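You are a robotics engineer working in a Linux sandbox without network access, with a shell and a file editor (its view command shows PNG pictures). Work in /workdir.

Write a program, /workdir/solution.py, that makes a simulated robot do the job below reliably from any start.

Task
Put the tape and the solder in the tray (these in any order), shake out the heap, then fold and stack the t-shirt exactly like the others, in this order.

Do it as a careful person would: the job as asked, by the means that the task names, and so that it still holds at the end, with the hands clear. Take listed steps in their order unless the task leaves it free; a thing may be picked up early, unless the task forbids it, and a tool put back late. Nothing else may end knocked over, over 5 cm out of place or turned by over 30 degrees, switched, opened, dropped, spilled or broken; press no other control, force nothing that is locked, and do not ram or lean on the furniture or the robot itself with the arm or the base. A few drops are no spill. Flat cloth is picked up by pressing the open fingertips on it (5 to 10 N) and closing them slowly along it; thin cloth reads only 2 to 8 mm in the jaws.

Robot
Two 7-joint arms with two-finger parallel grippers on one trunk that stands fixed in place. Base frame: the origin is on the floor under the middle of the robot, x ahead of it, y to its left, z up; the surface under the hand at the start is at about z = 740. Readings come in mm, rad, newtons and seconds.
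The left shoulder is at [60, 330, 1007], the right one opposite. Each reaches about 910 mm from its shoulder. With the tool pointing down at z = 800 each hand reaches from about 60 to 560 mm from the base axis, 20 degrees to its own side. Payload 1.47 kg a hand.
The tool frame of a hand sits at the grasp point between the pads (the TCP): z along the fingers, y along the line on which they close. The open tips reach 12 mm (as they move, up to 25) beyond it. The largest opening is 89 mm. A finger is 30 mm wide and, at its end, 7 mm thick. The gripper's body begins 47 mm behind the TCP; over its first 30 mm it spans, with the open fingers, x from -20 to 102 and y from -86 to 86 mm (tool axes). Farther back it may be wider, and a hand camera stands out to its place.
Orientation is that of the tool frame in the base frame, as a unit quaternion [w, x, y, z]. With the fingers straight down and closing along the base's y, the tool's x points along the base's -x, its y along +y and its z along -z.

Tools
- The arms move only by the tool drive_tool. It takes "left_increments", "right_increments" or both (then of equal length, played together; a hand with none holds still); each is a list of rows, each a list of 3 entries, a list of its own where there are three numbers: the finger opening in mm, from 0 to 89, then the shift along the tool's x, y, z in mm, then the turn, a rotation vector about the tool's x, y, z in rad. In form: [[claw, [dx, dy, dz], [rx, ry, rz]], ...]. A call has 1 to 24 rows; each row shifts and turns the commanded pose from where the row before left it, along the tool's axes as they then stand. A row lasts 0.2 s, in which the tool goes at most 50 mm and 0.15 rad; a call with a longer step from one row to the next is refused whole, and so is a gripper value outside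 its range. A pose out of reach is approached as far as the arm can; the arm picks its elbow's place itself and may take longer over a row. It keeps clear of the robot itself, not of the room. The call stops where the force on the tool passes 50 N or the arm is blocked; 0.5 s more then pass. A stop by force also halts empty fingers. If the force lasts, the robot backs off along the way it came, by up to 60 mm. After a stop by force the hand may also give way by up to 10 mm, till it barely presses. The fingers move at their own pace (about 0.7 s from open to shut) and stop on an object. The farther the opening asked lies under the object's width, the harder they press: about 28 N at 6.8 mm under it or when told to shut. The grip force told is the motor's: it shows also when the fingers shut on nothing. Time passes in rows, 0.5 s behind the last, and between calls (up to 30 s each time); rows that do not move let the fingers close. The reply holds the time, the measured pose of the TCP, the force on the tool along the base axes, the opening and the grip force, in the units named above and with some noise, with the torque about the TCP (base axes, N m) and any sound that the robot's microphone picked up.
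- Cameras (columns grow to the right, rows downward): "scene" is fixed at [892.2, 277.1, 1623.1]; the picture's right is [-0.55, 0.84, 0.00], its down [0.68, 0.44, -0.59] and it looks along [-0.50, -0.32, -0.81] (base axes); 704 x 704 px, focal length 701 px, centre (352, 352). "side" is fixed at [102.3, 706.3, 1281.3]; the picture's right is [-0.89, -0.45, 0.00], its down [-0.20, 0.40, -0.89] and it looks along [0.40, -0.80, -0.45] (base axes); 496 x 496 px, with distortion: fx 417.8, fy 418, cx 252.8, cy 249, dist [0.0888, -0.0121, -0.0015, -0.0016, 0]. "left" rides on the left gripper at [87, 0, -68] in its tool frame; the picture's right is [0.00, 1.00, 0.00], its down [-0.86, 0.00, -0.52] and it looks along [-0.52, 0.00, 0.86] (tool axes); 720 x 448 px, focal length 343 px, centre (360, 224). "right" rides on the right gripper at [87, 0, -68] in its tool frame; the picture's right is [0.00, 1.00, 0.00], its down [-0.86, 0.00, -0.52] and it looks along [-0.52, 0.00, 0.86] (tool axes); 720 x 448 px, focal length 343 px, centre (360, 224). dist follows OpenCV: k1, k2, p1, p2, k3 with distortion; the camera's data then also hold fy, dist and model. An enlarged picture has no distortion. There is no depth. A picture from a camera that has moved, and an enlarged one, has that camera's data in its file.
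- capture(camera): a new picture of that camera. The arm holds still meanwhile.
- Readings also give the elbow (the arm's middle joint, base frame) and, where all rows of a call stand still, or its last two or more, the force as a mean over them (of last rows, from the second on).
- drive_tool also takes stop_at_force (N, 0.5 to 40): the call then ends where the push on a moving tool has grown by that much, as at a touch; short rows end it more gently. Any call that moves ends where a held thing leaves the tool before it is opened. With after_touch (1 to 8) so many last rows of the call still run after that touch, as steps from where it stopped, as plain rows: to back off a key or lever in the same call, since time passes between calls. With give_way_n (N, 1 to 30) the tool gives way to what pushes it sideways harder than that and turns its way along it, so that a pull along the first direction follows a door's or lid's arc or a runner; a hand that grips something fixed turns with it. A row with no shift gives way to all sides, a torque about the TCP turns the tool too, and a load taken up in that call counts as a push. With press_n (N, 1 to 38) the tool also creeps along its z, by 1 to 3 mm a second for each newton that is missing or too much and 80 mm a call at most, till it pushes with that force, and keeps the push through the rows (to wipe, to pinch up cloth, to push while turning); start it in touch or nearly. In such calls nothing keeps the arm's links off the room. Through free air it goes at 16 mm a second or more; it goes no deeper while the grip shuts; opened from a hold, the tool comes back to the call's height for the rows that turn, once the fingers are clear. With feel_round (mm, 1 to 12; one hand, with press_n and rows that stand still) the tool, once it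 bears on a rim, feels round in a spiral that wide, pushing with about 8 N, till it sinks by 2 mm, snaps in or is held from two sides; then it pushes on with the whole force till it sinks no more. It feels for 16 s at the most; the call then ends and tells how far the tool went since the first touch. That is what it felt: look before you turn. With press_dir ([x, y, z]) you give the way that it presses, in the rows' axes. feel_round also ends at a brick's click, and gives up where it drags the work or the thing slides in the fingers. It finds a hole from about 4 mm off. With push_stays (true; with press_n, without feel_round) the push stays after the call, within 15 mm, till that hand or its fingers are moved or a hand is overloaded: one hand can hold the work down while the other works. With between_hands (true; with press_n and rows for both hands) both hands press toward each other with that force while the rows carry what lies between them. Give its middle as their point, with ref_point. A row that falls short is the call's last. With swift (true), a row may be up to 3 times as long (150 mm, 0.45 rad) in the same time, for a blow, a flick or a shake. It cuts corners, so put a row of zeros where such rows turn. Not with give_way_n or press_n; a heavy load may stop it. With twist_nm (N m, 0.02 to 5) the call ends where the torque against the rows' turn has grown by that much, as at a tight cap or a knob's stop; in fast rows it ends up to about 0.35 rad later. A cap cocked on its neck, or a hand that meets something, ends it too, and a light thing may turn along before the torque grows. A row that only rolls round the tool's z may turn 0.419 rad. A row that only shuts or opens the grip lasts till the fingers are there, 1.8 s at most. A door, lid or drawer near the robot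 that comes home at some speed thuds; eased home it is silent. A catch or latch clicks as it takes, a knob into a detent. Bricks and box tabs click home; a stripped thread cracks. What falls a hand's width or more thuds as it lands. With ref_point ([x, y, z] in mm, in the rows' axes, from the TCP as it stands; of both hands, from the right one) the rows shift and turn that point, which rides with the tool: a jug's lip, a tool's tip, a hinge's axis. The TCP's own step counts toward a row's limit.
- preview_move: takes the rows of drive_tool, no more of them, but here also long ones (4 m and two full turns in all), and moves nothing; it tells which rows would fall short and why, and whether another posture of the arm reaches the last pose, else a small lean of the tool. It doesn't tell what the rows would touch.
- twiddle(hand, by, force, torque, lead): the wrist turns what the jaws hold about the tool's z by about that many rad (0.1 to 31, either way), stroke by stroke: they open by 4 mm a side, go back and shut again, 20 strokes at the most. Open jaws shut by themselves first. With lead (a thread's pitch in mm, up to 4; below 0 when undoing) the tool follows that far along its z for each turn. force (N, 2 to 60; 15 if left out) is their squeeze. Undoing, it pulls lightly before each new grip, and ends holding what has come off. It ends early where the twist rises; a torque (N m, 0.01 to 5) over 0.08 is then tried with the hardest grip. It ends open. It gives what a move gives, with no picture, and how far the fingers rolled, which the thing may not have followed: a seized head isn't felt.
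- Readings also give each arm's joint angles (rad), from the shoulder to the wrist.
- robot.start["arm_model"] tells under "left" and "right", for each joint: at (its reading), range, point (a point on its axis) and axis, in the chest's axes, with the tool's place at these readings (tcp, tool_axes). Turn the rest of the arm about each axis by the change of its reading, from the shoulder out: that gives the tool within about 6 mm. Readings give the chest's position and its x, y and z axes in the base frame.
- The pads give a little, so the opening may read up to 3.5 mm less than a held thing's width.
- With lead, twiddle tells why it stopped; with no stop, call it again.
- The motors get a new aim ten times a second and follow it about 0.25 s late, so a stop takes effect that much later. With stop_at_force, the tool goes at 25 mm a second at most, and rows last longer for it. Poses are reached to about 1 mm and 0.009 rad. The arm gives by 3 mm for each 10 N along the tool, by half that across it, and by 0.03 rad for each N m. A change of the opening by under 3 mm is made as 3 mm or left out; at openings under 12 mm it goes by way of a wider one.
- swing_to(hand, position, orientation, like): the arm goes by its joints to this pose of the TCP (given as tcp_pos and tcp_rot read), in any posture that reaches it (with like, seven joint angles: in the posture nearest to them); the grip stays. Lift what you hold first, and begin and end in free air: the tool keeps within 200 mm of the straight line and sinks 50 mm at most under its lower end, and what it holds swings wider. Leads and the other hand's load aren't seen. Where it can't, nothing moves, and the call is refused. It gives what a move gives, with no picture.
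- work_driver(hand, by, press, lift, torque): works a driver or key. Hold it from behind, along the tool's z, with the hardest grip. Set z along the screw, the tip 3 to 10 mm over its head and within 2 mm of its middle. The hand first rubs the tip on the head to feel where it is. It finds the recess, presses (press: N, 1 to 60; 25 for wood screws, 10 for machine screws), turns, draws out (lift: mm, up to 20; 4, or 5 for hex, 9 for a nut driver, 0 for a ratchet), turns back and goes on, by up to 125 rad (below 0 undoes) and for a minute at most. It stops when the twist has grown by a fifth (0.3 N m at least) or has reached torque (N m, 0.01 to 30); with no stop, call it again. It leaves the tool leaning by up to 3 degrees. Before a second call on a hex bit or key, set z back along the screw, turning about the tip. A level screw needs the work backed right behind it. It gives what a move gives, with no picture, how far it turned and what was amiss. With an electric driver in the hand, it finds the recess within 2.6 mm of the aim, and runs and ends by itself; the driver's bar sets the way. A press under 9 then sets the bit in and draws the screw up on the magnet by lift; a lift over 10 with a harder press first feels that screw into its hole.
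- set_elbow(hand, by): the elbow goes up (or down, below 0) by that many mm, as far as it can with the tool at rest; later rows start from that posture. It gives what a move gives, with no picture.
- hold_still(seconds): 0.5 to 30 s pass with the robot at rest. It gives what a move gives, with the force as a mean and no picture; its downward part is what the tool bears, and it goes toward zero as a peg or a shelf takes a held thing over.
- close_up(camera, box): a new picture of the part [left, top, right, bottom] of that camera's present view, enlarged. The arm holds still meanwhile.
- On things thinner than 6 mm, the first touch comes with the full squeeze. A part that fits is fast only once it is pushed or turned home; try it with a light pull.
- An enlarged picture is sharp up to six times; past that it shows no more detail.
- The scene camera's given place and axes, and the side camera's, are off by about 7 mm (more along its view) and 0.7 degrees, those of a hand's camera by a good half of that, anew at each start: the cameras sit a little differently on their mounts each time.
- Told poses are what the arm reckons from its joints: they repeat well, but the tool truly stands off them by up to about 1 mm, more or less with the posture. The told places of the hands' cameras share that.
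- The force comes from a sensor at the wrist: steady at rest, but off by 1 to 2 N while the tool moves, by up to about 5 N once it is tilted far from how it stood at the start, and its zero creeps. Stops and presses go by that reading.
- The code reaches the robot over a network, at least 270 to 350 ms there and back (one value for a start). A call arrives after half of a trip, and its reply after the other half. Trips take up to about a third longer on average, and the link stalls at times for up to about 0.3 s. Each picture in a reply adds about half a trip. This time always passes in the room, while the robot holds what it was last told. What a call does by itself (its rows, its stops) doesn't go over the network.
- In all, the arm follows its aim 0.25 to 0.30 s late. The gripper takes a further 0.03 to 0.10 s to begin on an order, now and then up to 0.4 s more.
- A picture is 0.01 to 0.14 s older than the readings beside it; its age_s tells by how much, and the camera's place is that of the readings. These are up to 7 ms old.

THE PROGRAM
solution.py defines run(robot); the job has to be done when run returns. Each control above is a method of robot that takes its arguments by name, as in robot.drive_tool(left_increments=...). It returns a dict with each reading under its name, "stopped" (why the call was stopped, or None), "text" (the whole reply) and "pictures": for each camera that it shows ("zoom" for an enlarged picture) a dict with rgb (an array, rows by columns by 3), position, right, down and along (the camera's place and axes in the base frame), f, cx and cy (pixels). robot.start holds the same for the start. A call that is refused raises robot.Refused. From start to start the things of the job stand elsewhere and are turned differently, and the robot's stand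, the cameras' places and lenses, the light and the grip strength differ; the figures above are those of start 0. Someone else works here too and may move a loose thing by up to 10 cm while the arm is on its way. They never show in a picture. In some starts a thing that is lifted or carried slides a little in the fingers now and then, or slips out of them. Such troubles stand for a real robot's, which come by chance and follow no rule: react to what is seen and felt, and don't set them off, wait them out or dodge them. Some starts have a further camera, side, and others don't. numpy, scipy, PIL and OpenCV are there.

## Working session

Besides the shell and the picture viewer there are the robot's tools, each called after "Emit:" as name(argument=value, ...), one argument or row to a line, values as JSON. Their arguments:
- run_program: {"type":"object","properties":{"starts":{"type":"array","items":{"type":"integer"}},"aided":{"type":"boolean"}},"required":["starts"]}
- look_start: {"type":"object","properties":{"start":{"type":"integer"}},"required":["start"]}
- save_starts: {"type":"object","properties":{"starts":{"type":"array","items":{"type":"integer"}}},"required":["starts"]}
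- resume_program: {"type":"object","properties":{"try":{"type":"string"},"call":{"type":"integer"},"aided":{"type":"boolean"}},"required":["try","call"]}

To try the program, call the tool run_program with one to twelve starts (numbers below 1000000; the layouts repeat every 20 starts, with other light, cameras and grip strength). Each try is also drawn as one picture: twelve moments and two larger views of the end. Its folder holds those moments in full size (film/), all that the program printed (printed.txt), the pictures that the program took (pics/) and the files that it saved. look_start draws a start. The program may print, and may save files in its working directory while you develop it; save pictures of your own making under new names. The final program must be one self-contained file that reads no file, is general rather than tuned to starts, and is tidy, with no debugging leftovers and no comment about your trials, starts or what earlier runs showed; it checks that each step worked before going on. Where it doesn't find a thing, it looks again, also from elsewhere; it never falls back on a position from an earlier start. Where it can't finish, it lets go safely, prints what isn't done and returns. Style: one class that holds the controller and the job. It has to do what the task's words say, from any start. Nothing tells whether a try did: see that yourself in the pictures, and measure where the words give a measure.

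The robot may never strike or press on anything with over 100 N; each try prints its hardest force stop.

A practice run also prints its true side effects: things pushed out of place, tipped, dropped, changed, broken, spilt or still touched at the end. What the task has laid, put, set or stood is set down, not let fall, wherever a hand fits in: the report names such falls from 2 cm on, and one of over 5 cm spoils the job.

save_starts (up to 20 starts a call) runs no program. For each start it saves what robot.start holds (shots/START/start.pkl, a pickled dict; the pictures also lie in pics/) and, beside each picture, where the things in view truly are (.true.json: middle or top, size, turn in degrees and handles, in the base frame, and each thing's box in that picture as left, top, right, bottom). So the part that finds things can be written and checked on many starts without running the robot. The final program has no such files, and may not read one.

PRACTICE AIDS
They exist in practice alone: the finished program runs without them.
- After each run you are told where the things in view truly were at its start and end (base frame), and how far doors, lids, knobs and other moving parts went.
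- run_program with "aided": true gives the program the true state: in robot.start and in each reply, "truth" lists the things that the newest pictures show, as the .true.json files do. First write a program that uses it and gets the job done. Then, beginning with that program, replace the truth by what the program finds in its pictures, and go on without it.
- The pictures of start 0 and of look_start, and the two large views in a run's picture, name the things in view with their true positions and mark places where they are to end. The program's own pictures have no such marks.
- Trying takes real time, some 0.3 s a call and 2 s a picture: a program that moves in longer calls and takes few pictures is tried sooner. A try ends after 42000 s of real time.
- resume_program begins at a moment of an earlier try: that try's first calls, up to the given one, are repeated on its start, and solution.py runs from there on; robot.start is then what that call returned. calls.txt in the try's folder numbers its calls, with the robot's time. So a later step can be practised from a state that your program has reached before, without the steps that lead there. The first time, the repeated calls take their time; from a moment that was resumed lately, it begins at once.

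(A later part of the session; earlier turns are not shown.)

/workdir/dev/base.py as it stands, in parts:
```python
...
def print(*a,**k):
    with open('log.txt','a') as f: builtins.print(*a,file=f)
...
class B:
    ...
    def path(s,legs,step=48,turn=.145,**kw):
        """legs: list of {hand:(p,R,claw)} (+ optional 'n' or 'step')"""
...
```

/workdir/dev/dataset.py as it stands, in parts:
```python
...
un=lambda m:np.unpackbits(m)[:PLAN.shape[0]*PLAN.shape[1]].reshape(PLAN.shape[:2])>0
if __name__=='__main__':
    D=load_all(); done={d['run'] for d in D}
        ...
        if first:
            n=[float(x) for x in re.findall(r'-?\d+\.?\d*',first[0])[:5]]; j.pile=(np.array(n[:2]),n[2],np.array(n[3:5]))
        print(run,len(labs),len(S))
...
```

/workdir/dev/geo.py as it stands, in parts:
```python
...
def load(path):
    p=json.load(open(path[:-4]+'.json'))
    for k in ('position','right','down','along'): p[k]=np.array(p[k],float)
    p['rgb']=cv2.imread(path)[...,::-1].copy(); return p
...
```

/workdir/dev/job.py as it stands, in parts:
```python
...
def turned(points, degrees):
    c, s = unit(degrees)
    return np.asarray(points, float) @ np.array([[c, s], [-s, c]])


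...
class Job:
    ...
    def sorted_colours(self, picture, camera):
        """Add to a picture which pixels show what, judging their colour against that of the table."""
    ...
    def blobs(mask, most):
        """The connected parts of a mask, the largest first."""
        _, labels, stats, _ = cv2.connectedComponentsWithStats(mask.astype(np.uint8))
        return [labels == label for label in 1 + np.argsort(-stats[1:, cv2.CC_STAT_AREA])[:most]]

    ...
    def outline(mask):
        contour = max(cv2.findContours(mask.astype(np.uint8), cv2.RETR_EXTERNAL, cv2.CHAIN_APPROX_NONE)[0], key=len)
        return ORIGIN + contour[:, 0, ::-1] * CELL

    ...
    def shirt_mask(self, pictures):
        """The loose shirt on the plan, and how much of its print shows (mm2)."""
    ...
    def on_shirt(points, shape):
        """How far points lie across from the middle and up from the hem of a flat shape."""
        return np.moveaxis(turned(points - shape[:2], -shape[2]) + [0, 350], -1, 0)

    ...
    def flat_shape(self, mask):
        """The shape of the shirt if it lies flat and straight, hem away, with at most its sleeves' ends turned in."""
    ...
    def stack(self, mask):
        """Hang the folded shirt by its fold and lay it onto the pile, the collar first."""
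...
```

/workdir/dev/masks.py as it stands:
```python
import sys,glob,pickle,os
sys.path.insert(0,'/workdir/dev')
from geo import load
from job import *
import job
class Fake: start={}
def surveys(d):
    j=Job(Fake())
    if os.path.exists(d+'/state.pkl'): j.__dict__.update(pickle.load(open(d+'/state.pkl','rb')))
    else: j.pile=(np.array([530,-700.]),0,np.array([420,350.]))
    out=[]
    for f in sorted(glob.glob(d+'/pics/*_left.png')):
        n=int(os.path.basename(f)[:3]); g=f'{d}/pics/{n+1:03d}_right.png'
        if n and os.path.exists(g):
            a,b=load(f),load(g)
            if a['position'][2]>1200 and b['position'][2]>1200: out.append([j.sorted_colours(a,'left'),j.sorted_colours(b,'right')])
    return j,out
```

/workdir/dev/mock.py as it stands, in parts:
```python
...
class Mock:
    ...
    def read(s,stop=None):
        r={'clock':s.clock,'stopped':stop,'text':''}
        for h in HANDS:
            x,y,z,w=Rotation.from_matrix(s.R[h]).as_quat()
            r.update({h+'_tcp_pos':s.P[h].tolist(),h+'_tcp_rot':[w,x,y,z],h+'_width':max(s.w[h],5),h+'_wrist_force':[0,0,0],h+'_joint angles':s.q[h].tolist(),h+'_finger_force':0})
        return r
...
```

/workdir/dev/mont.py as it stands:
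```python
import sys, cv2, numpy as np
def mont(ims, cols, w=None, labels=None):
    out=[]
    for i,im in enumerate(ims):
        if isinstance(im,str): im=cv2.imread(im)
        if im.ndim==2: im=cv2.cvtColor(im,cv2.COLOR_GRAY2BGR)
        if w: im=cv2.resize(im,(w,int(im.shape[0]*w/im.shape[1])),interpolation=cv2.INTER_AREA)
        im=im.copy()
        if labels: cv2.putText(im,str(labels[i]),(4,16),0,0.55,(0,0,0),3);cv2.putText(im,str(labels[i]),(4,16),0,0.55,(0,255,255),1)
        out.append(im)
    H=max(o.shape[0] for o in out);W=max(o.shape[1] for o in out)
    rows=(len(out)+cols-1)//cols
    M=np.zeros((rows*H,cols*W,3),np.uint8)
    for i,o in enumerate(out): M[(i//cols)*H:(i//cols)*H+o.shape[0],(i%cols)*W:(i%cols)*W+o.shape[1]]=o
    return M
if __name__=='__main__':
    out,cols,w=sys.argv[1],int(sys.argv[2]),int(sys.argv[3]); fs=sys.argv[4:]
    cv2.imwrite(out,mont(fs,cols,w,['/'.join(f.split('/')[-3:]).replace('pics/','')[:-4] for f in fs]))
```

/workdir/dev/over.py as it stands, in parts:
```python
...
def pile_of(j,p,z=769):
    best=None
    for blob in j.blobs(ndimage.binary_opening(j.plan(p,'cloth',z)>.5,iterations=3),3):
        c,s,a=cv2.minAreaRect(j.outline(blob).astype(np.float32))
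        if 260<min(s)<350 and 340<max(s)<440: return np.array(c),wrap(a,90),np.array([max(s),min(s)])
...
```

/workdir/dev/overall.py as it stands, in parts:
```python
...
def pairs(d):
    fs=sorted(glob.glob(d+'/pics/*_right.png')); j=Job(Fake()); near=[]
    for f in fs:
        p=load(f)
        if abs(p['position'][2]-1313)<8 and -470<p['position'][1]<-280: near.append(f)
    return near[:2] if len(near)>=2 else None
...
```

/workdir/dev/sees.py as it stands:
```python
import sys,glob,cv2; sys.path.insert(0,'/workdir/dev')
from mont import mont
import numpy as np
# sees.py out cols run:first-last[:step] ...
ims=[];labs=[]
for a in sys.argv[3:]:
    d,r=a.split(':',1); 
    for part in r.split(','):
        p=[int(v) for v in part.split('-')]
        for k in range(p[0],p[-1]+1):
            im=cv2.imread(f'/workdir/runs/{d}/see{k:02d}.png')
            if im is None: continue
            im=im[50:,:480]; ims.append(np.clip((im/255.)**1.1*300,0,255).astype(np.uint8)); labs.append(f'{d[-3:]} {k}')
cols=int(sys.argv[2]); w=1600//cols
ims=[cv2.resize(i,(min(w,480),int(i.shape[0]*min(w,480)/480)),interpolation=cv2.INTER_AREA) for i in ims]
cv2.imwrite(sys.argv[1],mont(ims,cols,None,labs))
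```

View /workdir/runs/033_start7/film.png

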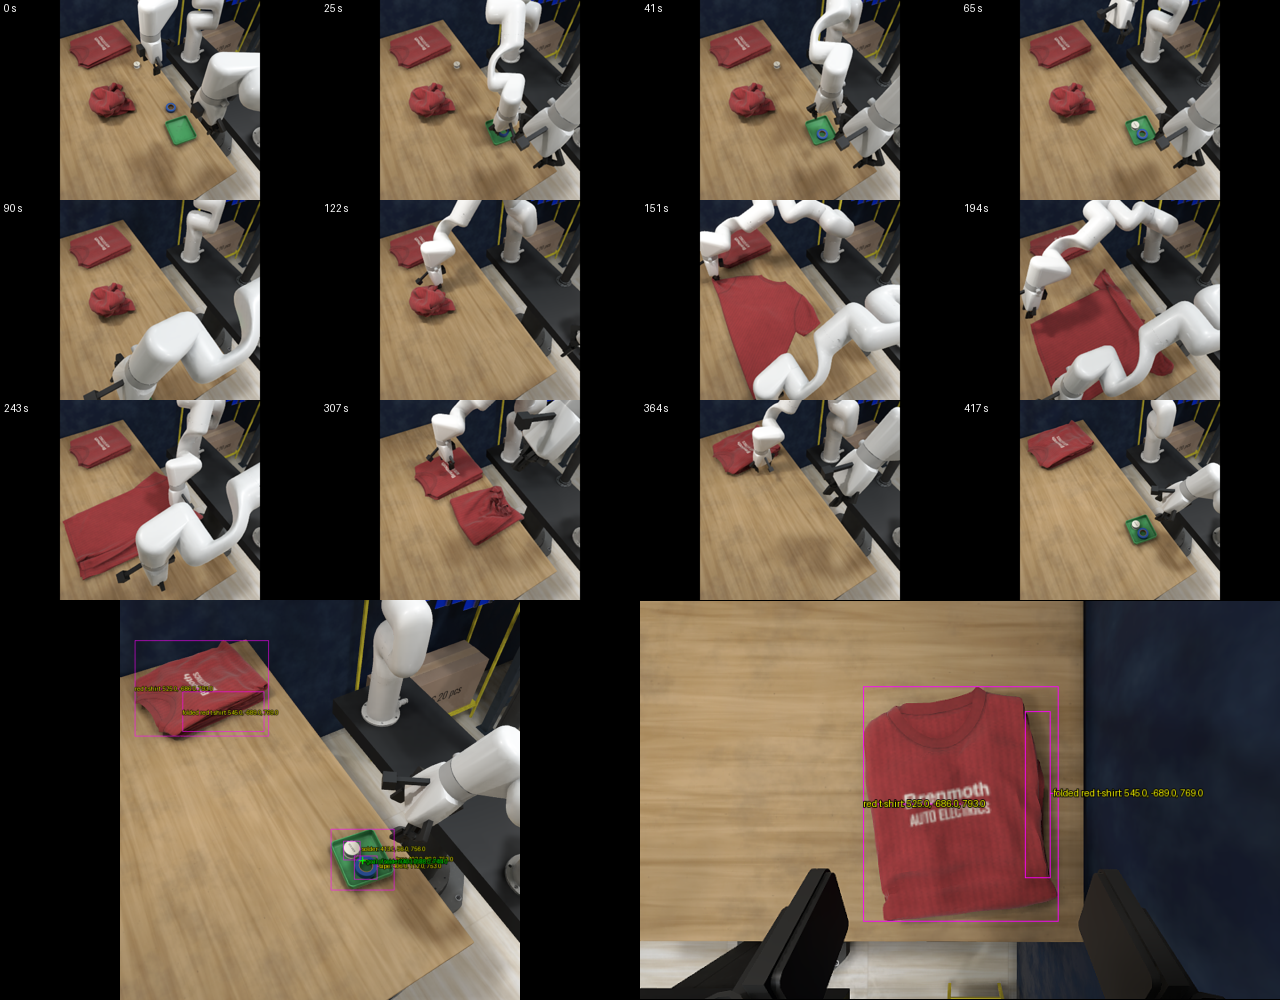

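```bash
cd /workdir; cut -c1-260 runs/033_start14/log.txt | head -70; grep -n "slide_tray\|find_tray\|##" runs/033_start4/log.txt | tail -22 | cut -c1-230; python3 -c "
import json;print(json.load(open('shots/0/pics/000_scene.true.json')))" 2>/dev/null | cut -c1-1800
```

```text
start 11:32:30
1 prepare/swing 0 r2(+2) c4.2  l[480,301,1080] w88.8 F[0,0,0] q[0.4,-0.5,-0.2,2.4,-0.2,0.9,0.3] 
2 prepare/swing 0 r4(+2) c7.9  r[450,-200,1100] w88.8 F[0,0,0] q[0.3,-0.6,0.0,2.3,0.0,0.9,-0.0] 
3 prepare/stow 2 r5(+1) c9.1  r[400,-200,1119] w88.8 F[0,0,0] q[0.3,-0.7,0.1,2.4,-0.0,1.1,0.2] 
4 capture {'camera': 'right'} +1
     {'top_z': 900.0, 'own_corners': [[556, -192, 742], [605, -210, 741], [553, -300, 753], [573, -267, 744]], 'lies_open': 0.12, 'neck': [675, -217, 833]}
5 capture {'camera': 'right'} +1
6 stow/carry 8 r9(+2) c13.4  r[475,86,942] w88.8 F[0,0,0] q[0.5,0.4,0.3,1.6,-0.1,1.2,-0.3] 
7 capture {'camera': 'right'} +1
8 stow/carry 8 r11(+2) c17.1  r[336,-38,830] w88.8 F[0,0,0] q[0.4,0.0,0.4,2.5,-0.0,0.7,-0.4] 
9 capture {'camera': 'right'} +1
10 stow/carry 1 r13(+1) c19.1  r[337,-42,786] w78.0 F[0,0,0] q[0.4,0.1,0.4,2.5,-0.1,0.5,-0.3] 
11 stow/carry 3 r14(+1) c20.8  r[337,-41,766] w78.0 F[0,0,0] q[0.5,0.2,0.3,2.5,-0.1,0.5,-0.3] 
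12 stow/carry 1 r15(+2) c22.8  r[337,-41,766] w52.4 F[0,0,0] q[0.5,0.2,0.3,2.5,-0.1,0.5,-0.3] 
13 stow/carry 6 r18(+2) c24.8  r[482,100,812] w52.4 F[0,0,0] q[0.6,0.6,0.3,1.6,-0.2,0.9,-0.2] 
14 stow/carry 5 r21(+3) c27.8 stopped in row 5 (right hand): the force on the tool changed by as much as was a r[481,101,770] w52.4 F[0,0,0] q[0.6,0.7,0.3,1.6,-0.3,0.8,-0.2] 
15 stow/carry 1 r22(+1) c29.1  r[481,101,770] w62.8 F[0,0,0] q[0.6,0.7,0.3,1.6,-0.3,0.8,-0.2] 
16 prepare/stow 4 r23(+1) c30.7  r[481,100,959] w72.5 F[0,0,-1] q[0.5,0.5,0.3,1.4,-0.2,1.2,-0.3] 
17 prepare/stow 8 r24(+1) c33.1  r[399,-200,1120] w88.8 F[0,0,0] q[0.2,-0.7,0.1,2.4,0.0,1.1,0.2] 
18 capture {'camera': 'right'} +1
19 capture {'camera': 'right'} +1
20 prepare/stow 1 r26(+1) c35.2  r[401,-199,1120] w88.8 F[0,0,0] q[0.2,-0.7,0.1,2.4,0.0,1.1,0.2] 
21 capture {'camera': 'right'} +0
22 capture {'camera': 'right'} +1
23 stow/carry 8 r29(+2) c39.4  r[473,86,941] w88.8 F[0,0,0] q[0.5,0.4,0.4,1.6,-0.2,1.2,-0.3] 
24 capture {'camera': 'right'} +1
25 stow/carry 15 r32(+2) c44.5  r[399,-422,830] w88.8 F[0,0,0] q[-0.0,-0.2,-0.2,2.7,-0.1,0.6,-1.4] 
26 capture {'camera': 'right'} +1
27 stow/carry 1 r33(+1) c46.6  r[402,-420,793] w63.6 F[0,0,0] q[-0.0,-0.0,-0.2,2.7,-0.0,0.5,-1.4] 
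28 stow/carry 3 r34(+1) c48.5  r[402,-419,767] w63.6 F[0,0,0] q[-0.0,0.1,-0.2,2.7,0.0,0.4,-1.4] 
29 stow/carry 1 r35(+1) c49.9  r[402,-419,768] w38.9 F[0,0,0] q[-0.0,0.1,-0.2,2.7,0.0,0.4,-1.4] 
30 stow/carry 11 r38(+3) c53.0 stopped in row 11 (right hand): the held thing left the tool; the commanded pose r[474,47,814] w31.6 F[0,0,0] q[0.6,0.5,0.2,1.8,-0.1,0.8,-0.3] 
## solder: stopped in row 11 (right hand): the held thing left the tool; the commanded pose is now the measured one
31 prepare/stow 4 r38(+1) c54.6  r[473,46,960] w41.5 F[0,0,0] q[0.5,0.3,0.2,1.7,-0.1,1.2,-0.4] 
32 prepare/stow 8 r40(+1) c57.0  r[400,-200,1120] w88.3 F[0,0,0] q[0.3,-0.7,0.1,2.4,-0.0,1.1,0.2] 
33 capture {'camera': 'right'} +1
34 capture {'camera': 'right'} +1
35 stow/carry 8 r42(+2) c61.3  r[476,85,940] w88.3 F[0,0,0] q[0.5,0.4,0.3,1.6,-0.1,1.2,-0.3] 
36 capture {'camera': 'right'} +1
37 stow/carry 7 r45(+2) c64.8  r[497,-43,829] w88.3 F[0,0,0] q[0.4,0.4,0.2,2.0,-0.1,0.8,-0.5] 
38 capture {'camera': 'right'} +1
39 stow/carry 1 r46(+1) c66.9  r[500,-38,793] w63.6 F[0,0,0] q[0.4,0.4,0.2,2.0,-0.1,0.7,-0.5] 
40 stow/carry 3 r47(+1) c68.8  r[500,-38,767] w63.6 F[0,0,0] q[0.4,0.5,0.2,2.0,-0.1,0.7,-0.5] 
41 stow/carry 1 r48(+1) c70.4  r[500,-38,768] w39.1 F[0,0,0] q[0.4,0.5,0.2,2.0,-0.1,0.7,-0.5] 
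42 stow/carry 3 r49(+1) c72.0  r[474,47,814] w39.1 F[0,0,-1] q[0.5,0.5,0.2,1.8,-0.1,0.8,-0.3] 
43 stow/carry 5 r51(+2) c74.1 stopped in row 4 (right hand): the force on the tool changed by as much as was a r[473,46,790] w39.1 F[0,0,1] q[0.5,0.5,0.2,1.9,-0.2,0.8,-0.3] 
44 stow/carry 4 r53(+2) c76.5  r[423,-40,814] w39.1 F[0,0,-1] q[0.4,0.2,0.2,2.3,-0.1,0.7,-0.4] 
45 stow/carry 5 r56(+3) c80.0  r[423,-41,768] w39.1 F[-1,0,2] q[0.4,0.3,0.2,2.3,-0.1,0.6,-0.4] 
46 stow/carry 1 r56(+1) c81.2  r[423,-41,766] w49.2 F[0,0,0] q[0.4,0.3,0.2,2.3,-0.1,0.5,-0.4] 
47 prepare/stow 5 r57(+1) c83.0  r[422,-41,960] w59.2 F[0,-1,0] q[0.4,-0.0,0.3,2.1,0.0,1.1,-0.5] 
48 prepare/stow 8 r59(+1) c85.6  r[400,-199,1119] w88.8 F[0,0,0] q[0.2,-0.7,0.2,2.4,0.1,1.1,0.1] 
49 capture {'camera': 'right'} +0
50 capture {'camera': 'right'} +1
51 stow/carry 8 r62(+2) c90.0  r[473,86,940] w88.8 F[0,0,0] q[0.4,0.4,0.4,1.6,-0.2,1.2,-0.3] 
52 capture {'camera': 'right'} +1
53 stow/carry 7 r63(+1) c92.8  r[419,-46,831] w88.8 F[0,0,1] q[0.3,0.2,0.4,2.3,-0.1,0.7,-0.4] 
54 capture {'camera': 'right'} +1
55 stow/carry 1 r65(+1) c94.9  r[422,-41,792] w64.0 F[0,0,0] q[0.3,0.3,0.4,2.3,-0.2,0.6,-0.4] 
56 stow/carry 3 r66(+1) c96.8  r[421,-41,768] w64.0 F[0,0,0] q[0.3,0.4,0.4,2.3,-0.2,0.6,-0.3] 
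57 stow/carry 1 r67(+1) c98.8  r[421,-41,768] w39.1 F[0,0,0] q[0.3,0.4,0.4,2.3,-0.2,0.6,-0.3] 
58 stow/carry 4 r68(+1) c100.4  r[474,48,814] w39.1 F[0,0,-1] q[0.4,0.5,0.4,1.8,-0.2,0.8,-0.3] 
59 stow/carry 5 r70(+2) c102.6 stopped in row 4 (right hand): the force on the tool changed by as much as was a r[474,47,790] w39.1 F[0,0,0] q[0.4,0.6,0.4,1.9,-0.3,0.8,-0.3] 
60 stow/carry 4 r72(+2) c105.0  r[421,-39,814] w39.1 F[0,0,-1] q[0.3,0.2,0.4,2.3,-0.2,0.7,-0.4] 
61 stow/carry 5 r75(+3) c108.5  r[421,-39,767] w39.1 F[0,0,0] q[0.3,0.3,0.4,2.3,-0.2,0.6,-0.3] 
62 stow/carry 1 r76(+1) c109.7  r[421,-40,766] w49.2 F[0,0,0] q[0.3,0.4,0.4,2.3,-0.2,0.5,-0.3] 
63 prepare/stow 5 r77(+1) c111.5  r[421,-40,960] w59.2 F[0,0,0] q[0.2,-0.0,0.4,2.1,0.0,1.1,-0.5] 
64 prepare/stow 8 r78(+1) c114.1  r[401,-200,1120] w88.8 F[0,0,0] q[0.0,-0.8,0.3,2.4,0.2,1.1,0.0] 
65 capture {'camera': 'right'} +1
66 capture {'camera': 'right'} +1
67 stow/carry 8 r80(+1) c117.6  r[476,86,940] w88.8 F[1,0,1] q[0.3,0.5,0.6,1.5,-0.3,1.2,-0.2] 
60:57 prepare/slide_tray 1 r68(+1) c96.2  l[689,256,775] w2.7 F[-3,-2,2] q[0.2,0.7,-0.1,2.1,-0.1,-0.3,0.1] 
61:58 prepare/slide_tray 7 r71(+3) c98.5  l[887,264,775] w2.7 F[-2,-1,0] q[0.0,1.2,0.0,1.0,-0.1,0.2,0.1] 
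62:59 prepare/slide_tray 3 r73(+1) c100.9  l[830,268,844] w20.0 F[-1,-2,-1] q[0.0,0.8,0.0,1.5,-0.1,0.1,0.1] 
64:61 slide_tray/find_tray 3 r74(+1) c103.6  l[872,294,958] w88.3 F[-1,-2,0] q[0.0,0.8,0.1,1.1,-0.1,0.5,0.0] 
225:## overhang [22.  8.  0.  0.]
244:189 find_tray/search 9 r3303(+2) c432.1  l[750,291,1080] w88.3 F[-1,-1,0] q[0.7,0.6,-0.9,1.3,0.6,1.1,-0.3] 
246:191 slide_tray/find_tray 4 r3305(+1) c435.0  l[871,297,959] w88.3 F[-1,-2,-1] q[0.4,1.0,-0.7,1.1,0.8,0.7,-0.4] 
248:193 attempt/slide_tray 4 r3307(+1) c437.3  l[894,260,805] w28.4 F[-1,-2,-1] q[0.4,1.3,-0.6,0.9,0.9,0.4,-0.4] 
249:194 attempt/slide_tray 3 r3308(+1) c439.3  l[893,261,776] w28.4 F[-1,-3,-1] q[0.4,1.3,-0.6,0.9,0.9,0.4,-0.4] 
250:195 attempt/slide_tray 1 r3309(+1) c440.6  l[893,261,776] w2.7 F[-2,-2,0] q[0.4,1.3,-0.6,0.9,0.9,0.4,-0.4] 
251:196 attempt/slide_tray 7 r3312(+3) c442.8  l[692,254,775] w2.7 F[1,-2,2] q[0.5,0.7,-0.3,1.8,2.1,0.0,-1.9] 
252:197 attempt/slide_tray 3 r3314(+2) c444.6  l[635,261,843] w20.0 F[-1,-3,0] q[0.5,0.4,-0.2,2.0,2.1,-0.1,-1.9] 
254:199 slide_tray/find_tray 3 r3315(+1) c447.2  l[672,295,961] w88.8 F[0,-2,0] q[-0.5,0.8,1.0,1.3,2.2,-0.9,-2.6] 
256:201 attempt/slide_tray 5 r3317(+1) c450.0  l[678,275,901] w27.5 F[0,-1,-1] q[-0.1,1.2,1.0,0.5,2.1,-1.4,-2.9] ['left hand out of reach, approached as far as the arm can: row 3 (row 3: the arm is stretched; short by 30.0 mm and 
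257:## tray: the left hand fell short
258:202 attempt/slide_tray 3 r3319(+1) c452.3  l[654,277,990] w19.7 F[0,-1,0] q[-0.1,1.1,1.3,0.5,1.9,-1.6,-2.8] 
260:204 slide_tray/find_tray 2 r3320(+1) c454.3  l[674,295,958] w88.3 F[0,-2,-1] q[-0.5,0.8,1.0,1.3,2.2,-1.0,-2.6] 
262:206 attempt/slide_tray 5 r3322(+1) c456.7  l[682,275,905] w28.4 F[0,-1,0] q[-0.1,1.2,1.0,0.5,2.1,-1.4,-2.9] ['left hand out of reach, approached as far as the arm can: row 2 (row 2: the arm is stretched; short by 4.0 mm and 0.
263:## tray: the left hand fell short
264:207 attempt/slide_tray 3 r3323(+1) c458.9  l[656,278,992] w20.5 F[0,-1,-1] q[-0.1,1.1,1.2,0.4,2.0,-1.6,-2.9] 
266:209 slide_tray/find_tray 2 r3325(+1) c460.8  l[662,282,984] w88.8 F[0,-2,0] q[0.1,1.2,1.1,0.1,2.0,-1.6,-3.1] ['left hand out of reach, approached as far as the arm can: row 1 (row 1: joint 7 at its end (1 is at the shoulder); 
267:## Not done: the left hand fell short
{'time_s': 0.0, 'things': [{'name': 'tape', 'centre': [350.0, -37.0, 749.0], 'size': [54.0, 54.0, 19.0], 'yaw': -94.0, 'tilt': 0, 'foot_top_z': [740.0, 759.0], 'box': [362, 349, 397, 385]}, {'name': 'tray', 'top': [410.0, 95.0, 744.0], 'size': [120.0, 110.0], 'yaw': -107.0}, {'name': 'solder', 'centre': [403.0, -437.0, 752.0], 'size': [40.0, 40.0, 25.0], 'yaw': 97.0, 'tilt': 0, 'foot_top_z': [740.0, 765.0], 'box': [145, 270, 173, 298]}, {'name': 'red t-shirt', 'centre': [641.0, -240.0, 793.0], 'corners': [[603.0, -126.0, 755.0], [563.0, -329.0, 858.0], [737.0, -342.0, 762.0], [726.0, -123.0, 743.0]], 'top_z': 900.0, 'own_corners': [[736.0, -268.0, 742.0], [687.0, -249.0, 741.0], [739.0, -159.0, 753.0], [719.0, -193.0, 744.0]], 'lies_open': 0.12, 'neck': [617.0, -242.0, 833.0], 'box': [45, 335, 229, 540]}, {'name': 'tray', 'centre': [410.0, 95.0, 753.0], 'size': [130.0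, 120.0, 26.0], 'yaw': -107.0, 'tilt': 0, 'foot_top_z': [740.0, 766.0], 'box': [378, 381, 498, 491]}]}
```

```bash
cd /workdir; grep -n "slide_tray\|find_tray\|##" runs/033_start2/log.txt | cut -c1-200; grep -n "fetch_pile\|return_pile" runs/033_start3/log.txt runs/033_start7/log.txt| cut -c1-300; cat dev/mock.py; cat /tmp/m/t.py
```

```text
43:40 prepare/find_tray 5 r48(+1) c73.2  l[423,115,960] w88.8 F[-1,-1,0] q[0.6,-0.5,-0.1,2.7,-0.2,0.4,0.1] 
46:43 slide_tray/find_tray 1 r50(+1) c75.3  l[423,117,960] w88.8 F[-1,-2,0] q[0.7,-0.5,-0.1,2.7,-0.1,0.4,0.1] 
48:45 prepare/slide_tray 8 r52(+1) c78.3  l[458,14,806] w28.1 F[0,0,0] q[0.6,0.4,0.1,2.1,-0.0,0.7,1.0] 
49:46 prepare/slide_tray 4 r53(+1) c80.4  l[458,15,775] w28.1 F[0,0,0] q[0.6,0.4,0.0,2.1,-0.0,0.6,1.0] 
50:47 prepare/slide_tray 1 r54(+1) c81.8  l[458,15,775] w2.9 F[0,0,0] q[0.6,0.4,0.0,2.1,-0.0,0.6,1.0] 
51:48 prepare/slide_tray 12 r59(+5) c85.1  l[694,256,775] w2.9 F[0,0,2] q[0.1,0.8,0.0,1.4,-0.0,0.9,0.0] 
52:49 prepare/slide_tray 3 r60(+1) c86.9  l[694,255,865] w19.9 F[0,0,0] q[0.1,0.7,0.0,1.4,-0.0,1.1,0.0] 
54:51 find_tray/search 7 r62(+1) c89.7  l[749,291,1079] w88.8 F[-1,-1,0] q[0.0,0.4,0.0,1.3,0.0,1.0,-0.0] 
56:53 slide_tray/find_tray 3 r64(+1) c91.8  l[680,295,961] w88.8 F[-1,-2,0] q[0.1,0.2,0.0,2.0,-0.0,0.4,0.0] 
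58:55 prepare/slide_tray 4 r65(+1) c94.2  l[692,253,804] w27.6 F[-1,-2,1] q[0.2,0.6,-0.1,2.1,-0.1,-0.3,0.1] 
59:56 prepare/slide_tray 3 r67(+1) c96.3  l[692,252,775] w27.6 F[-1,-2,0] q[0.2,0.7,-0.1,2.1,-0.1,-0.3,0.1] 
60:57 prepare/slide_tray 1 r68(+1) c97.5  l[692,253,776] w2.9 F[-1,-1,0] q[0.2,0.7,-0.1,2.1,-0.1,-0.3,0.1] 
61:58 prepare/slide_tray 7 r71(+4) c99.8  l[887,263,776] w2.9 F[-2,-2,2] q[0.0,1.2,0.0,1.0,-0.1,0.2,0.0] 
62:59 prepare/slide_tray 3 r73(+2) c101.6  l[830,267,843] w19.9 F[-1,-2,1] q[0.0,0.8,0.0,1.5,-0.1,0.1,0.1] 
64:61 slide_tray/find_tray 3 r74(+1) c103.7  l[873,295,960] w88.8 F[-1,-2,0] q[0.0,0.8,0.0,1.1,-0.1,0.5,0.0] 
222:## overhang [11.0069145   5.65453135 -3.56826387  8.51776013]
241:187 find_tray/search 9 r3384(+2) c435.1  l[750,291,1082] w88.8 F[-1,-1,0] q[-0.0,0.4,0.1,1.3,-0.1,1.0,0.0] 
243:189 slide_tray/find_tray 4 r3386(+1) c438.0  l[872,295,958] w88.8 F[-1,-2,0] q[-0.0,0.8,0.1,1.1,-0.1,0.5,0.1] 
245:191 attempt/slide_tray 4 r3387(+1) c440.4  l[891,260,806] w28.1 F[-1,-2,0] q[0.0,1.2,0.1,1.0,-0.1,0.3,0.1] 
246:192 attempt/slide_tray 4 r3388(+1) c442.5  l[891,261,775] w28.1 F[-1,-2,0] q[0.0,1.2,0.1,1.0,-0.1,0.3,0.0] 
247:193 attempt/slide_tray 1 r3390(+1) c443.7  l[892,261,775] w2.9 F[-2,-2,2] q[0.0,1.2,0.1,0.9,-0.1,0.3,0.0] 
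248:194 attempt/slide_tray 7 r3394(+4) c446.8  l[692,255,774] w2.9 F[-1,-2,0] q[0.2,0.7,-0.1,2.1,-0.1,-0.3,0.1] 
249:195 attempt/slide_tray 3 r3395(+1) c448.5  l[634,261,842] w19.9 F[-1,-2,0] q[0.2,0.4,-0.1,2.4,-0.1,-0.3,0.1] 
251:197 slide_tray/find_tray 3 r3396(+1) c450.6  l[674,295,961] w88.3 F[-1,-2,0] q[-0.1,0.2,0.1,2.0,-0.0,0.4,0.0] 
253:199 attempt/slide_tray 5 r3398(+1) c453.8  l[686,253,805] w28.3 F[0,0,0] q[0.0,0.7,0.1,1.5,-0.1,0.9,0.1] 
254:200 attempt/slide_tray 4 r3400(+1) c455.8 stopped in row 4 (left hand): the force on the tool changed by as much as was as l[687,252,791] w28.3 F[0,0,1] q[0.0,0.7,0.1,1.5,-0.1,0.9,0.1] 
255:## tray: the fingers met something
256:201 attempt/slide_tray 3 r3401(+1) c457.4  l[685,252,880] w20.4 F[0,0,-1] q[0.0,0.6,0.1,1.4,-0.1,1.1,0.1] 
258:203 find_tray/search 7 r3403(+1) c460.2  l[750,291,1080] w88.8 F[0,-2,0] q[-0.0,0.4,0.1,1.3,-0.1,1.0,0.0] 
260:205 slide_tray/find_tray 3 r3405(+1) c463.0  l[675,295,960] w88.8 F[-1,-2,0] q[-0.0,0.2,0.1,2.0,-0.0,0.4,0.0] 
262:207 attempt/slide_tray 5 r3407(+2) c466.2  l[693,251,804] w28.1 F[0,0,0] q[0.1,0.7,0.1,1.4,-0.1,1.0,0.1] 
263:208 attempt/slide_tray 3 r3408(+1) c469.0  l[694,250,775] w28.1 F[0,0,0] q[0.1,0.8,0.1,1.4,-0.1,0.9,0.1] 
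264:209 attempt/slide_tray 1 r3410(+1) c470.5  l[694,250,775] w2.9 F[-1,0,1] q[0.1,0.8,0.1,1.4,-0.1,0.9,0.1] 
265:210 attempt/slide_tray 12 r3415(+5) c473.8  l[459,14,775] w2.9 F[0,0,0] q[0.6,0.4,0.1,2.1,-0.1,0.6,1.0] 
266:211 attempt/slide_tray 3 r3416(+1) c475.6  l[458,14,865] w19.9 F[0,0,0] q[0.6,0.2,0.1,2.0,-0.0,0.9,1.0] 
268:213 find_tray/search 12 r3419(+2) c479.4  l[751,289,1081] w88.8 F[-1,-2,0] q[0.1,0.4,-0.1,1.3,0.0,1.0,-0.0] 
270:215 find_tray/search 9 r3421(+2) c483.4  l[420,120,1077] w88.8 F[-1,-1,0] q[0.3,-0.6,0.2,2.4,0.1,0.9,-0.1] 
272:217 slide_tray/find_tray 3 r3423(+1) c485.3  l[419,114,960] w88.8 F[-2,-2,-1] q[0.4,-0.5,0.2,2.7,0.2,0.4,-0.1] 
runs/033_start3/log.txt:171:135 do_shirt/fetch_pile 9 r2095(+2) c290.3  r[534,-703,809] w88.8 F[0,0,0] q[-0.2,0.7,-0.6,1.6,0.5,0.9,-0.9] 
runs/033_start3/log.txt:172:136 do_shirt/fetch_pile 4 r2098(+3) c292.4 stopped in row 4 (right hand): the force on the tool changed by as much as was a r[535,-703,790] w88.8 F[0,0,1] q[-0.2,0.7,-0.6,1.6,0.5,0.9,-0.9] 
runs/033_start3/log.txt:173:137 do_shirt/fetch_pile 15 r2106(+9) c296.4  r[480,-374,787] w89.9 F[2,-5,10] q[0.5,0.2,-0.6,2.4,0.2,0.5,-0.2] 
runs/033_start3/log.txt:174:138 do_shirt/fetch_pile 2 r2109(+2) c297.6 stopped in row 2 (right hand): the held thing left the tool; the commanded pose  r[477,-372,836] w88.8 F[1,0,0] q[0.5,0.1,-0.6,2.4,0.0,0.7,-0.1] 
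runs/033_start7/log.txt:171:135 do_shirt/fetch_pile 9 r2141(+3) c300.0  r[548,-694,809] w88.8 F[0,0,0] q[0.1,0.9,-1.0,1.6,0.8,1.1,-1.2] 
runs/033_start7/log.txt:172:136 do_shirt/fetch_pile 4 r2143(+2) c302.0 stopped in row 4 (right hand): the force on the tool changed by as much as was a r[548,-694,791] w88.8 F[0,0,0] q[0.0,0.9,-0.9,1.6,0.8,1.1,-1.2] 
runs/033_start7/log.txt:173:137 do_shirt/fetch_pile 14 r2150(+7) c305.7  r[477,-380,787] w90.0 F[1,-3,8] q[1.1,0.4,-1.2,2.4,0.7,0.7,-0.7] 
runs/033_start7/log.txt:174:138 do_shirt/fetch_pile 2 r2152(+2) c307.0  r[474,-378,843] w88.8 F[0,0,0] q[1.4,0.3,-1.5,2.4,0.5,0.8,-0.6] 
runs/033_start7/log.txt:198:156 attempt/return_pile 16 r2519(+3) c349.4  r[448,-184,775] w75.6 F[-1,0,0] q[0.7,0.2,-0.2,2.4,-0.2,0.6,-1.1] 
runs/033_start7/log.txt:199:157 attempt/return_pile 4 r2520(+1) c351.4 stopped in row 4 (right hand): the force on the tool changed by as much as was a r[449,-184,760] w75.6 F[0,0,1] q[0.7,0.3,-0.2,2.4,-0.2,0.6,-1.1] 
runs/033_start7/log.txt:200:158 attempt/return_pile 19 r2579(+59) c356.0  r[490,-428,900] w75.6 F[0,0,0] q[0.2,-0.0,-0.4,2.3,-0.3,0.8,-1.7] 
runs/033_start7/log.txt:205:161 attempt/return_pile 16 r2585(+3) c364.1  r[492,-424,777] w75.6 F[0,0,0] q[0.2,0.3,-0.4,2.4,-0.2,0.5,-1.7] 
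runs/033_start7/log.txt:206:162 attempt/return_pile 4 r2586(+1) c366.0 stopped in row 4 (right hand): the force on the tool changed by as much as was a r[491,-422,759] w75.6 F[-1,0,1] q[0.2,0.3,-0.4,2.4,-0.2,0.4,-1.7] 
runs/033_start7/log.txt:207:163 attempt/return_pile 11 r2610(+24) c369.1  r[507,-493,899] w75.6 F[0,0,0] q[0.1,0.1,-0.3,2.2,-0.2,0.8,-1.8] 
"""offline stand-in: integrates rows, checks reach, renders a given plan picture"""
import sys; sys.path.insert(0,'/workdir/dev')
from devjob import *
import arms
class Mock:
    class Refused(Exception): pass
    def __init__(s,scenes=()):
        s.P={'left':np.array([440,130,1290.]),'right':np.array([440,-230,1290.])}; s.R={h:tool(0,30) for h in HANDS}; s.w={h:60 for h in HANDS}; s.clock=0
        s.q={h:arms.up(h,s.P[h],s.R[h]) for h in HANDS}; s.scenes=list(scenes); s.start=s.read(); s.worst=0
    def read(s,stop=None):
        r={'clock':s.clock,'stopped':stop,'text':''}
        for h in HANDS:
            x,y,z,w=Rotation.from_matrix(s.R[h]).as_quat()
            r.update({h+'_tcp_pos':s.P[h].tolist(),h+'_tcp_rot':[w,x,y,z],h+'_width':max(s.w[h],5),h+'_wrist_force':[0,0,0],h+'_joint angles':s.q[h].tolist(),h+'_finger_force':0})
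        return r
    def drive_tool(s,swift=False,stop_at_force=None,**a):
        n=0; Q={h:[s.q[h]] for h in HANDS}
        for h in HANDS:
            rows=a.get(h+'_increments') or []; assert len(rows)<=24
            if stop_at_force and len(a)>1: rows=rows[:len(rows)//2]
            bad=[]
            for c,d,r in rows:
                assert 0<=c<=89 and norm(d)<=(150 if swift else 50) and norm(r)<=(.45 if swift else .15)
                s.P[h]=s.P[h]+s.R[h]@d; s.R[h]=s.R[h]@Rotation.from_rotvec(r).as_matrix(); s.w[h]=c
                s.q[h],e=arms.ARM[h].ik(s.P[h],s.R[h],s.q[h]); Q[h].append(s.q[h])
                if Job.stretch(h,s.P[h],s.R[h])>640: bad.append((I(s.P[h]),I(Job.stretch(h,s.P[h],s.R[h]))))
            if bad: say('REACH',h,bad)
            n=max(n,len(rows))
        g=min((arms.gap(*(Q[h][min(k,len(Q[h])-1)] for h in HANDS)),k) for k in range(n+1)); log('      gap',g,'q6min',[round(min(q[5] for q in Q[h]),1) for h in HANDS].__repr__().replace('np.float64',''))
        s.clock+=.85+.2*n
        return s.read('force changed' if stop_at_force and len(a)>1 else None)
    def hold_still(s,seconds): s.clock+=seconds; return s.read()
    def swing_to(s,hand,position,orientation,like):
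        w,x,y,z=orientation; s.P[hand]=np.array(position); s.R[hand]=Rotation.from_quat([x,y,z,w]).as_matrix(); s.q[hand]=arms.ARM[hand].ik(s.P[hand],s.R[hand],np.array(like),200)[0]; return s.read()
    def capture(s,camera):
        R=s.R[camera]; p=dict(position=s.P[camera]+R@[87,0,-68],right=R@[0,1,0],down=R@[-.857,0,-.515],along=R@[-.515,0,.857],f=343,cx=360,cy=224)
        u,v=np.meshgrid(np.arange(720)+.5,np.arange(448)+.5); d=p['along']+p['right']*((u-360)/343)[...,None]+p['down']*((v-224)/343)[...,None]
        Q=(p['position']+d*((744-p['position'][2])/d[...,2])[...,None])[...,:2]; ij=((Q-ORIGIN)/CELL).astype(np.float32)
        im=np.zeros(PLAN.shape[:2]+(3,),np.uint8); im[PLAN[...,0]>280]=(165,135,95); im[s.scene]=(150,55,55)
        p['rgb']=cv2.remap(im,ij[...,1],ij[...,0],cv2.INTER_LINEAR); s.clock+=.4
        return {'pictures':{camera:p},'stopped':None,'text':''}
    def set_elbow(s,**a): return s.read()
    def show(s,j,shape): s.scene=j.layers(np.array(shape,float),ORIGIN,CELL,PLAN.shape[:2])>0
import sys; sys.path.insert(0,'/workdir/dev')
from dataset import load_all,un
from mock import *
open('log.txt','w')
D=load_all()
class Done(Exception): pass
def one(d,after):
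    r=Mock(); j=Dev(r); log('====',d['run'],d['k']); r.scene=un(d['mask']); n=[0]; L=un(d['white']).sum()*4
    def survey():
        n[0]+=1
        if n[0]==2 and after is not None and j.__dict__.get('laid'): r.scene=after
        elif n[0]>=2: raise Done
        m,_=Job.survey(j); return m,L
    j.survey=survey
    lay=j.lay_out
    def lay_out(): j.laid=1; return lay()
    j.lay_out=lay_out
    try: j.shake_out()
    except Done: pass
laid=un([d for d in D if d['last']=='lay_out' and d['run']=='032_start10'][0]['mask'])
S=[d for d in D if d['last']=='shake_loose' and un(d['mask']).sum()*4>90000]
for d in [D[0]]+S[:58:3]:
    print(d['run'],d['k']); one(d,laid)
m=un([d for d in D if (d['run'],d['k'])==('032_start15',7)][0]['mask'])
r=Mock(); j=Dev(r); r.scene=m; m2,_=j.survey(); sh=j.flat_shape(m2)
for side in (1,-1): j.fold_side(m2,sh,side); j.survey()
r.scene=un([d for d in D if (d['run'],d['k'])==('032_start15',9)][0]['mask']); j.fold_hem(j.survey()[0],sh)
r.scene=un([d for d in D if (d['run'],d['k'])==('032_start15',10)][0]['mask']); m=j.survey()[0]; j.pile=(np.array([481,-364.]),0,np.array([357,282])); j.stack(m)
```

```bash
cd /workdir; python3 dev/sees.py view/s.png 4 033_start2:8 033_start6:8 033_start12:6 033_start16:8 033_start2:9 033_start6:9 033_start12:7 033_start16:9 033_start1:5-6 033_start19:5-6
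```

```text
(no output)
```

View /workdir/view/s.png

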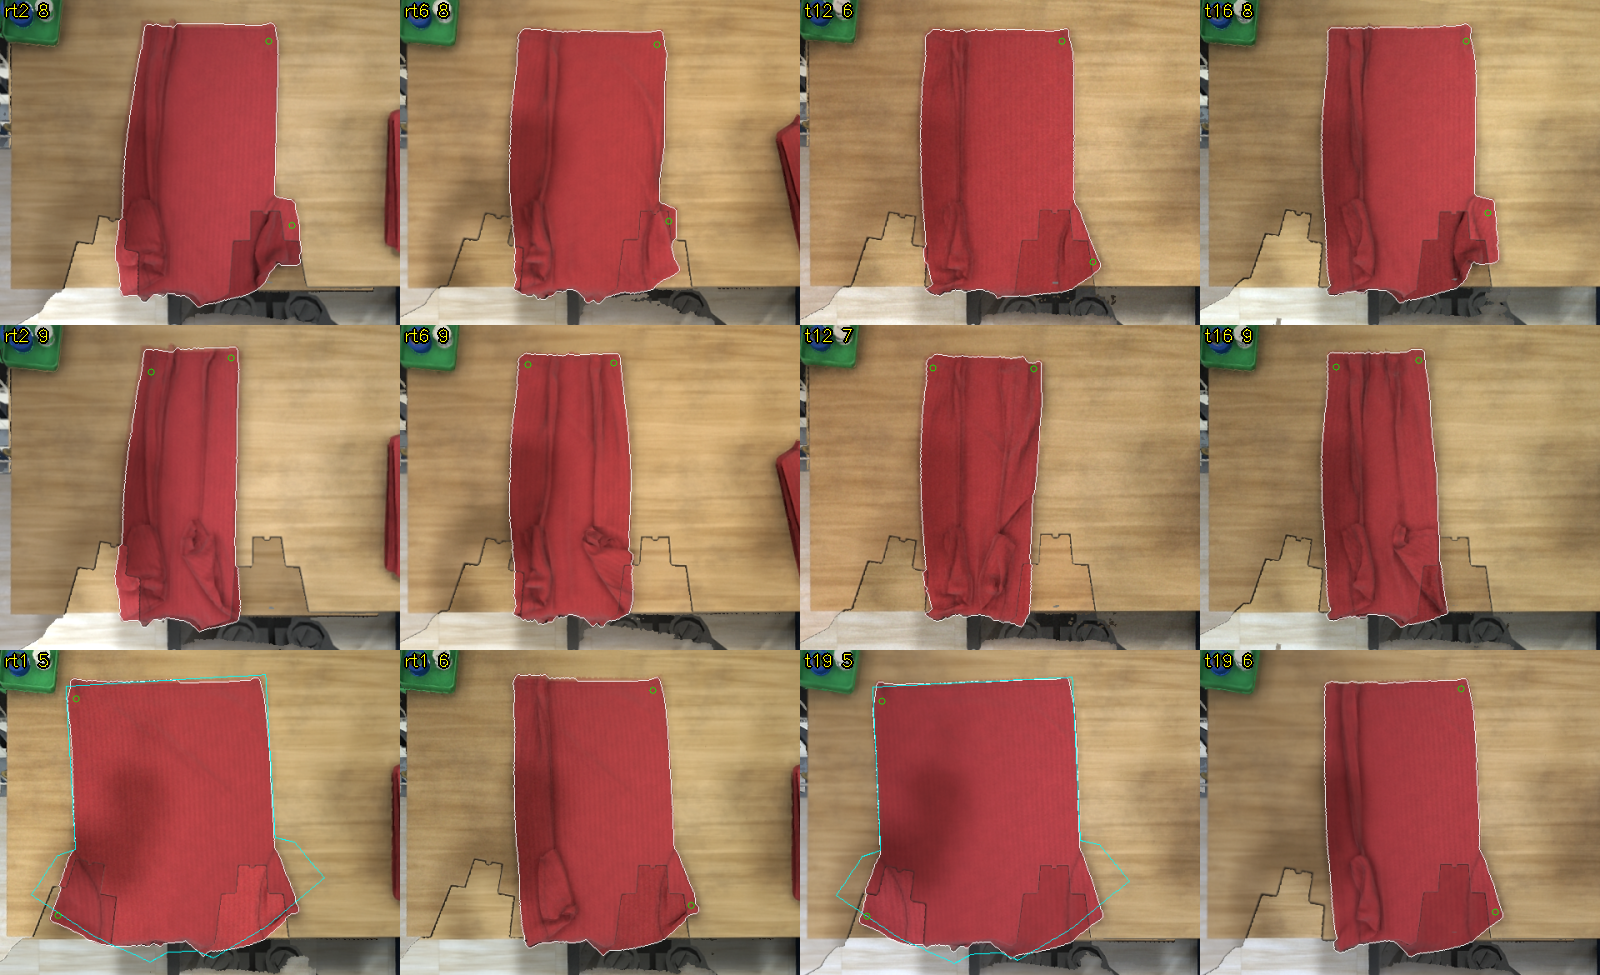

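```bash
cd /workdir; cat > dev/neat.py <<'E'
"""neat.py batch...: geometry of every fold (flat, sides, hem) and the outcome on the pile"""
import sys,re; sys.path.insert(0,'/workdir/dev')
from dataset import *
from over import pile_of
def fine(p,layer,c,a,z):
    u,v=np.meshgrid(np.arange(-220,220.),np.arange(-250,250.)); P=c+turned(np.stack([v,u],-1),a)
    ray=np.dstack([P,np.full(P.shape[:2],z)])-np.array(p['position']); d=ray@np.array(p['along'])
    mx=p['f']*(ray@np.array(p['right']))/d+p['cx']-.5; my=p['f']*(ray@np.array(p['down']))/d+p['cy']-.5
    return cv2.remap(p[layer].astype(np.float32),mx.astype(np.float32),my.astype(np.float32),cv2.INTER_LINEAR)>.5
def print_of(j,p,c,a,z):
    m=ndimage.binary_fill_holes(fine(p,'cloth',c,a,z)); m=j.blobs(m,1)[0]
    W=np.argwhere(fine(p,'letters',c,a,z)&ndimage.binary_erosion(m,iterations=25))-[250,220]
    if len(W)<300: return m,np.zeros(2),0
    best=max(np.arange(-12,12,.2),key=lambda t:(np.bincount(np.round(turned(W,-t)[:,0]+300).astype(int))**2.).sum())
    return m,(W.max(0)+W.min(0))/2,best
def analyse(d):
    L=open(d+'/log.txt').read(); fs=sorted(glob.glob(d+'/pics/*_left.png')); out=[]
    j=Job(Fake()); n=[float(x) for x in re.findall(r"-?\d+\.?\d*",[l for l in L.split("\n") if l.startswith("   pile [")][0])[:5]]; j.pile=(np.array(n[:2]),n[2],np.array(n[3:5]))
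    S=[]
    for f in fs:
        k=int(os.path.basename(f)[:3]); g=f'{d}/pics/{k+1:03d}_right.png'
        if k and os.path.exists(g):
            a,b=load(f),load(g)
            if a['position'][2]>1200 and b['position'][2]>1200 and abs(b['position'][1]+210)<30:
                try: S.append((k,j.shirt_mask([j.sorted_colours(a,'left'),j.sorted_colours(b,'right')])[0]))
                except Trouble: pass
    near=[(int(os.path.basename(f)[:3]),f) for f in sorted(glob.glob(d+'/pics/*_right.png')) if abs((q:=load(f))['position'][2]-1313)<8 and -470<q['position'][1]<-280]
    for i,(k,m) in enumerate(S[:-3]):
        sh=j.flat_shape(m); ar=[x[1].sum()*4 for x in S[i:i+4]]
        if sh is None or not(150000<ar[2]<195000 and ar[3]<118000): continue
        r={'run':d[5:],'head':sh[2]}
        def line(m,lo,hi,w):
            a,u=j.on_shirt(j.outline(m),sh); s=(abs(a)<w)&(u>lo)&(u<hi); p=np.polyfit(a[s],u[s],1); return np.degrees(p[0]),p[1]
        def edges(m,ups):
            a,u=j.on_shirt(PLAN[m],sh); return np.array([[a[abs(u-x)<8].max(),a[abs(u-x)<8].min()] if (abs(u-x)<8).any() else [0,0] for x in ups])
        r['hem']=line(m,-100,100,200)[0]; r['fold'],r['at']=line(S[i+3][1],200,420,110)
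        r['strip']=edges(S[i+2][1],(40,170,300,430,560)); r['pack']=edges(S[i+3][1],(375,460,560))
        pr=[f for n,f in near if n>S[i+3][0] and (i+5>=len(S) or n<S[i+5][0])][:2]
        if len(pr)==2:
            p0,p1=(j.sorted_colours(load(f),'right') for f in pr); got=pile_of(j,p0)
            if got is not None:
                c,a,sz=got; _,w0,t0=print_of(j,p0,c,a,779); m1,w1,t1=print_of(j,p1,c,a,795)
                Q=np.argwhere(m1)-[250,220]; rows=[Q[Q[:,0]==x][:,1] for x in range(-165,130,5)]; rows=[q for q in rows if len(q)]
                le,ri=np.array([q.max() for q in rows]),np.array([-q.min() for q in rows])
                r.update(tilt=t1-t0,prt=w1-w0,far=Q[:,0].max(),near=-Q[:,0].min(),left=(np.median(le),Q[:,1].max()),right=(np.median(ri),-Q[:,1].min()),rect=sorted(cv2.minAreaRect(Q.astype(np.float32))[1]),pics=pr)
        out.append(r)
    return out
def I(v): return str(np.round(np.asarray(v,float)).astype(int).tolist()).replace(' ','')
if __name__=='__main__':
    F='dev/neat.pkl'; D=pickle.load(open(F,'rb')) if os.path.exists(F) else {}
    for d in sorted(sum((glob.glob('runs/'+b+'*') for b in sys.argv[1:]),[])):
        if d not in D:
            try: D[d]=analyse(d)
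            except Exception as e: print(d,'failed',repr(e)); continue
        for r in D[d]:
            print(r['run'],'head %.1f hem %.1f fold %.1f@%.0f'%(r['head'],r['hem'],r['fold'],r['at']),'mid',I(r['strip'].mean(1)),'w',I(r['strip']@[1,-1]),'pack',I(r['pack'].mean(1)),I(r['pack']@[1,-1]),end=' ')
            print('=> tilt %.1f'%r['tilt'],'print',I(r['prt']),'far',r['far'],'near',r['near'],'L',I(r['left']),'R',I(r['right']),'rect',I(r['rect'])) if 'tilt' in r else print()
    pickle.dump(D,open(F,'wb'))
E
time python3 dev/neat.py 033 032
```

```text
runs/032_start1 failed IndexError('list index out of range')
032_start10 head 91.1 hem 0.3 fold 6.7@348 mid [-6,-5,-4,-6,-8] w [234,260,268,264,254] pack [2,-3,-8] [270,268,262] => tilt -3.8 print [5,2] far 170 near 196 L [135,141] R [135,148] rect [286,366]
032_start15 head 90.6 hem 0.3 fold 5.3@343 mid [5,0,-6,-6,-6] w [234,254,268,254,234] pack [0,-1,-11] [278,254,256] => tilt -0.8 print [24,12] far 192 near 190 L [143,154] R [139,144] rect [288,391]
033_start0 head 90.5 hem 1.6 fold 0.4@343 mid [-4,-9,-10,-7,-4] w [224,252,264,256,232] pack [-9,-10,-7] [272,262,238] 
033_start1 head 93.4 hem -3.6 fold -0.5@345 mid [1,0,-1,0,5] w [243,267,285,277,271] pack [-1,1,3] [289,283,279] => tilt 5.2 print [4,14] far 174 near 187 L [154,158] R [140,161] rect [319,360]
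runs/033_start14 failed IndexError('list index out of range')
033_start16 head 89.9 hem 1.0 fold 3.8@346 mid [0,-2,-6,-12,-21] w [238,258,278,276,282] pack [-7,-13,-25] [290,278,286] 
033_start19 head 92.8 hem -0.9 fold 3.9@347 mid [-9,-8,-10,-7,-1] w [248,265,277,267,249] pack [-4,-10,-5] [289,281,260] => tilt 7.0 print [14,26] far 189 near 182 L [150,158] R [140,152] rect [310,369]
033_start2 head 86.8 hem 3.0 fold 2.7@336 mid [-18,-11,-8,-11,-14] w [235,251,267,271,301] pack [-16,-15,-12] [280,279,301] => tilt -1.8 print [32,9] far 188 near 174 L [140,146] R [142,147] rect [292,362]
033_start3 head 90.6 hem -0.7 fold -2.8@335 mid [4,5,4,5,4] w [268,282,282,262,260] pack [-9,-2,7] [294,314,290] 
033_start4 head 88.2 hem 4.3 fold -3.7@338 mid [-2,-3,-1,-2,-1] w [245,250,250,240,239] pack [-21,0,2] [270,278,244] => tilt -0.2 print [44,12] far 200 near 179 L [145,149] R [135,141] rect [290,379]
033_start6 head 87.1 hem 1.2 fold 3.1@340 mid [5,-2,-9,-15,-31] w [251,278,293,287,287] pack [-2,-11,-30] [303,303,295] => tilt -6.8 print [42,-26] far 193 near 174 L [141,148] R [158,169] rect [313,363]
033_start8 head 87.8 hem 3.8 fold -0.5@333 mid [1,2,0,-6,-10] w [259,275,289,279,269] pack [-11,-9,-8] [296,286,277] => tilt -1.8 print [28,-13] far 189 near 183 L [142,148] R [150,165] rect [308,374]
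real	0m29.415s
user	0m28.930s
sys	0m1.178s
```

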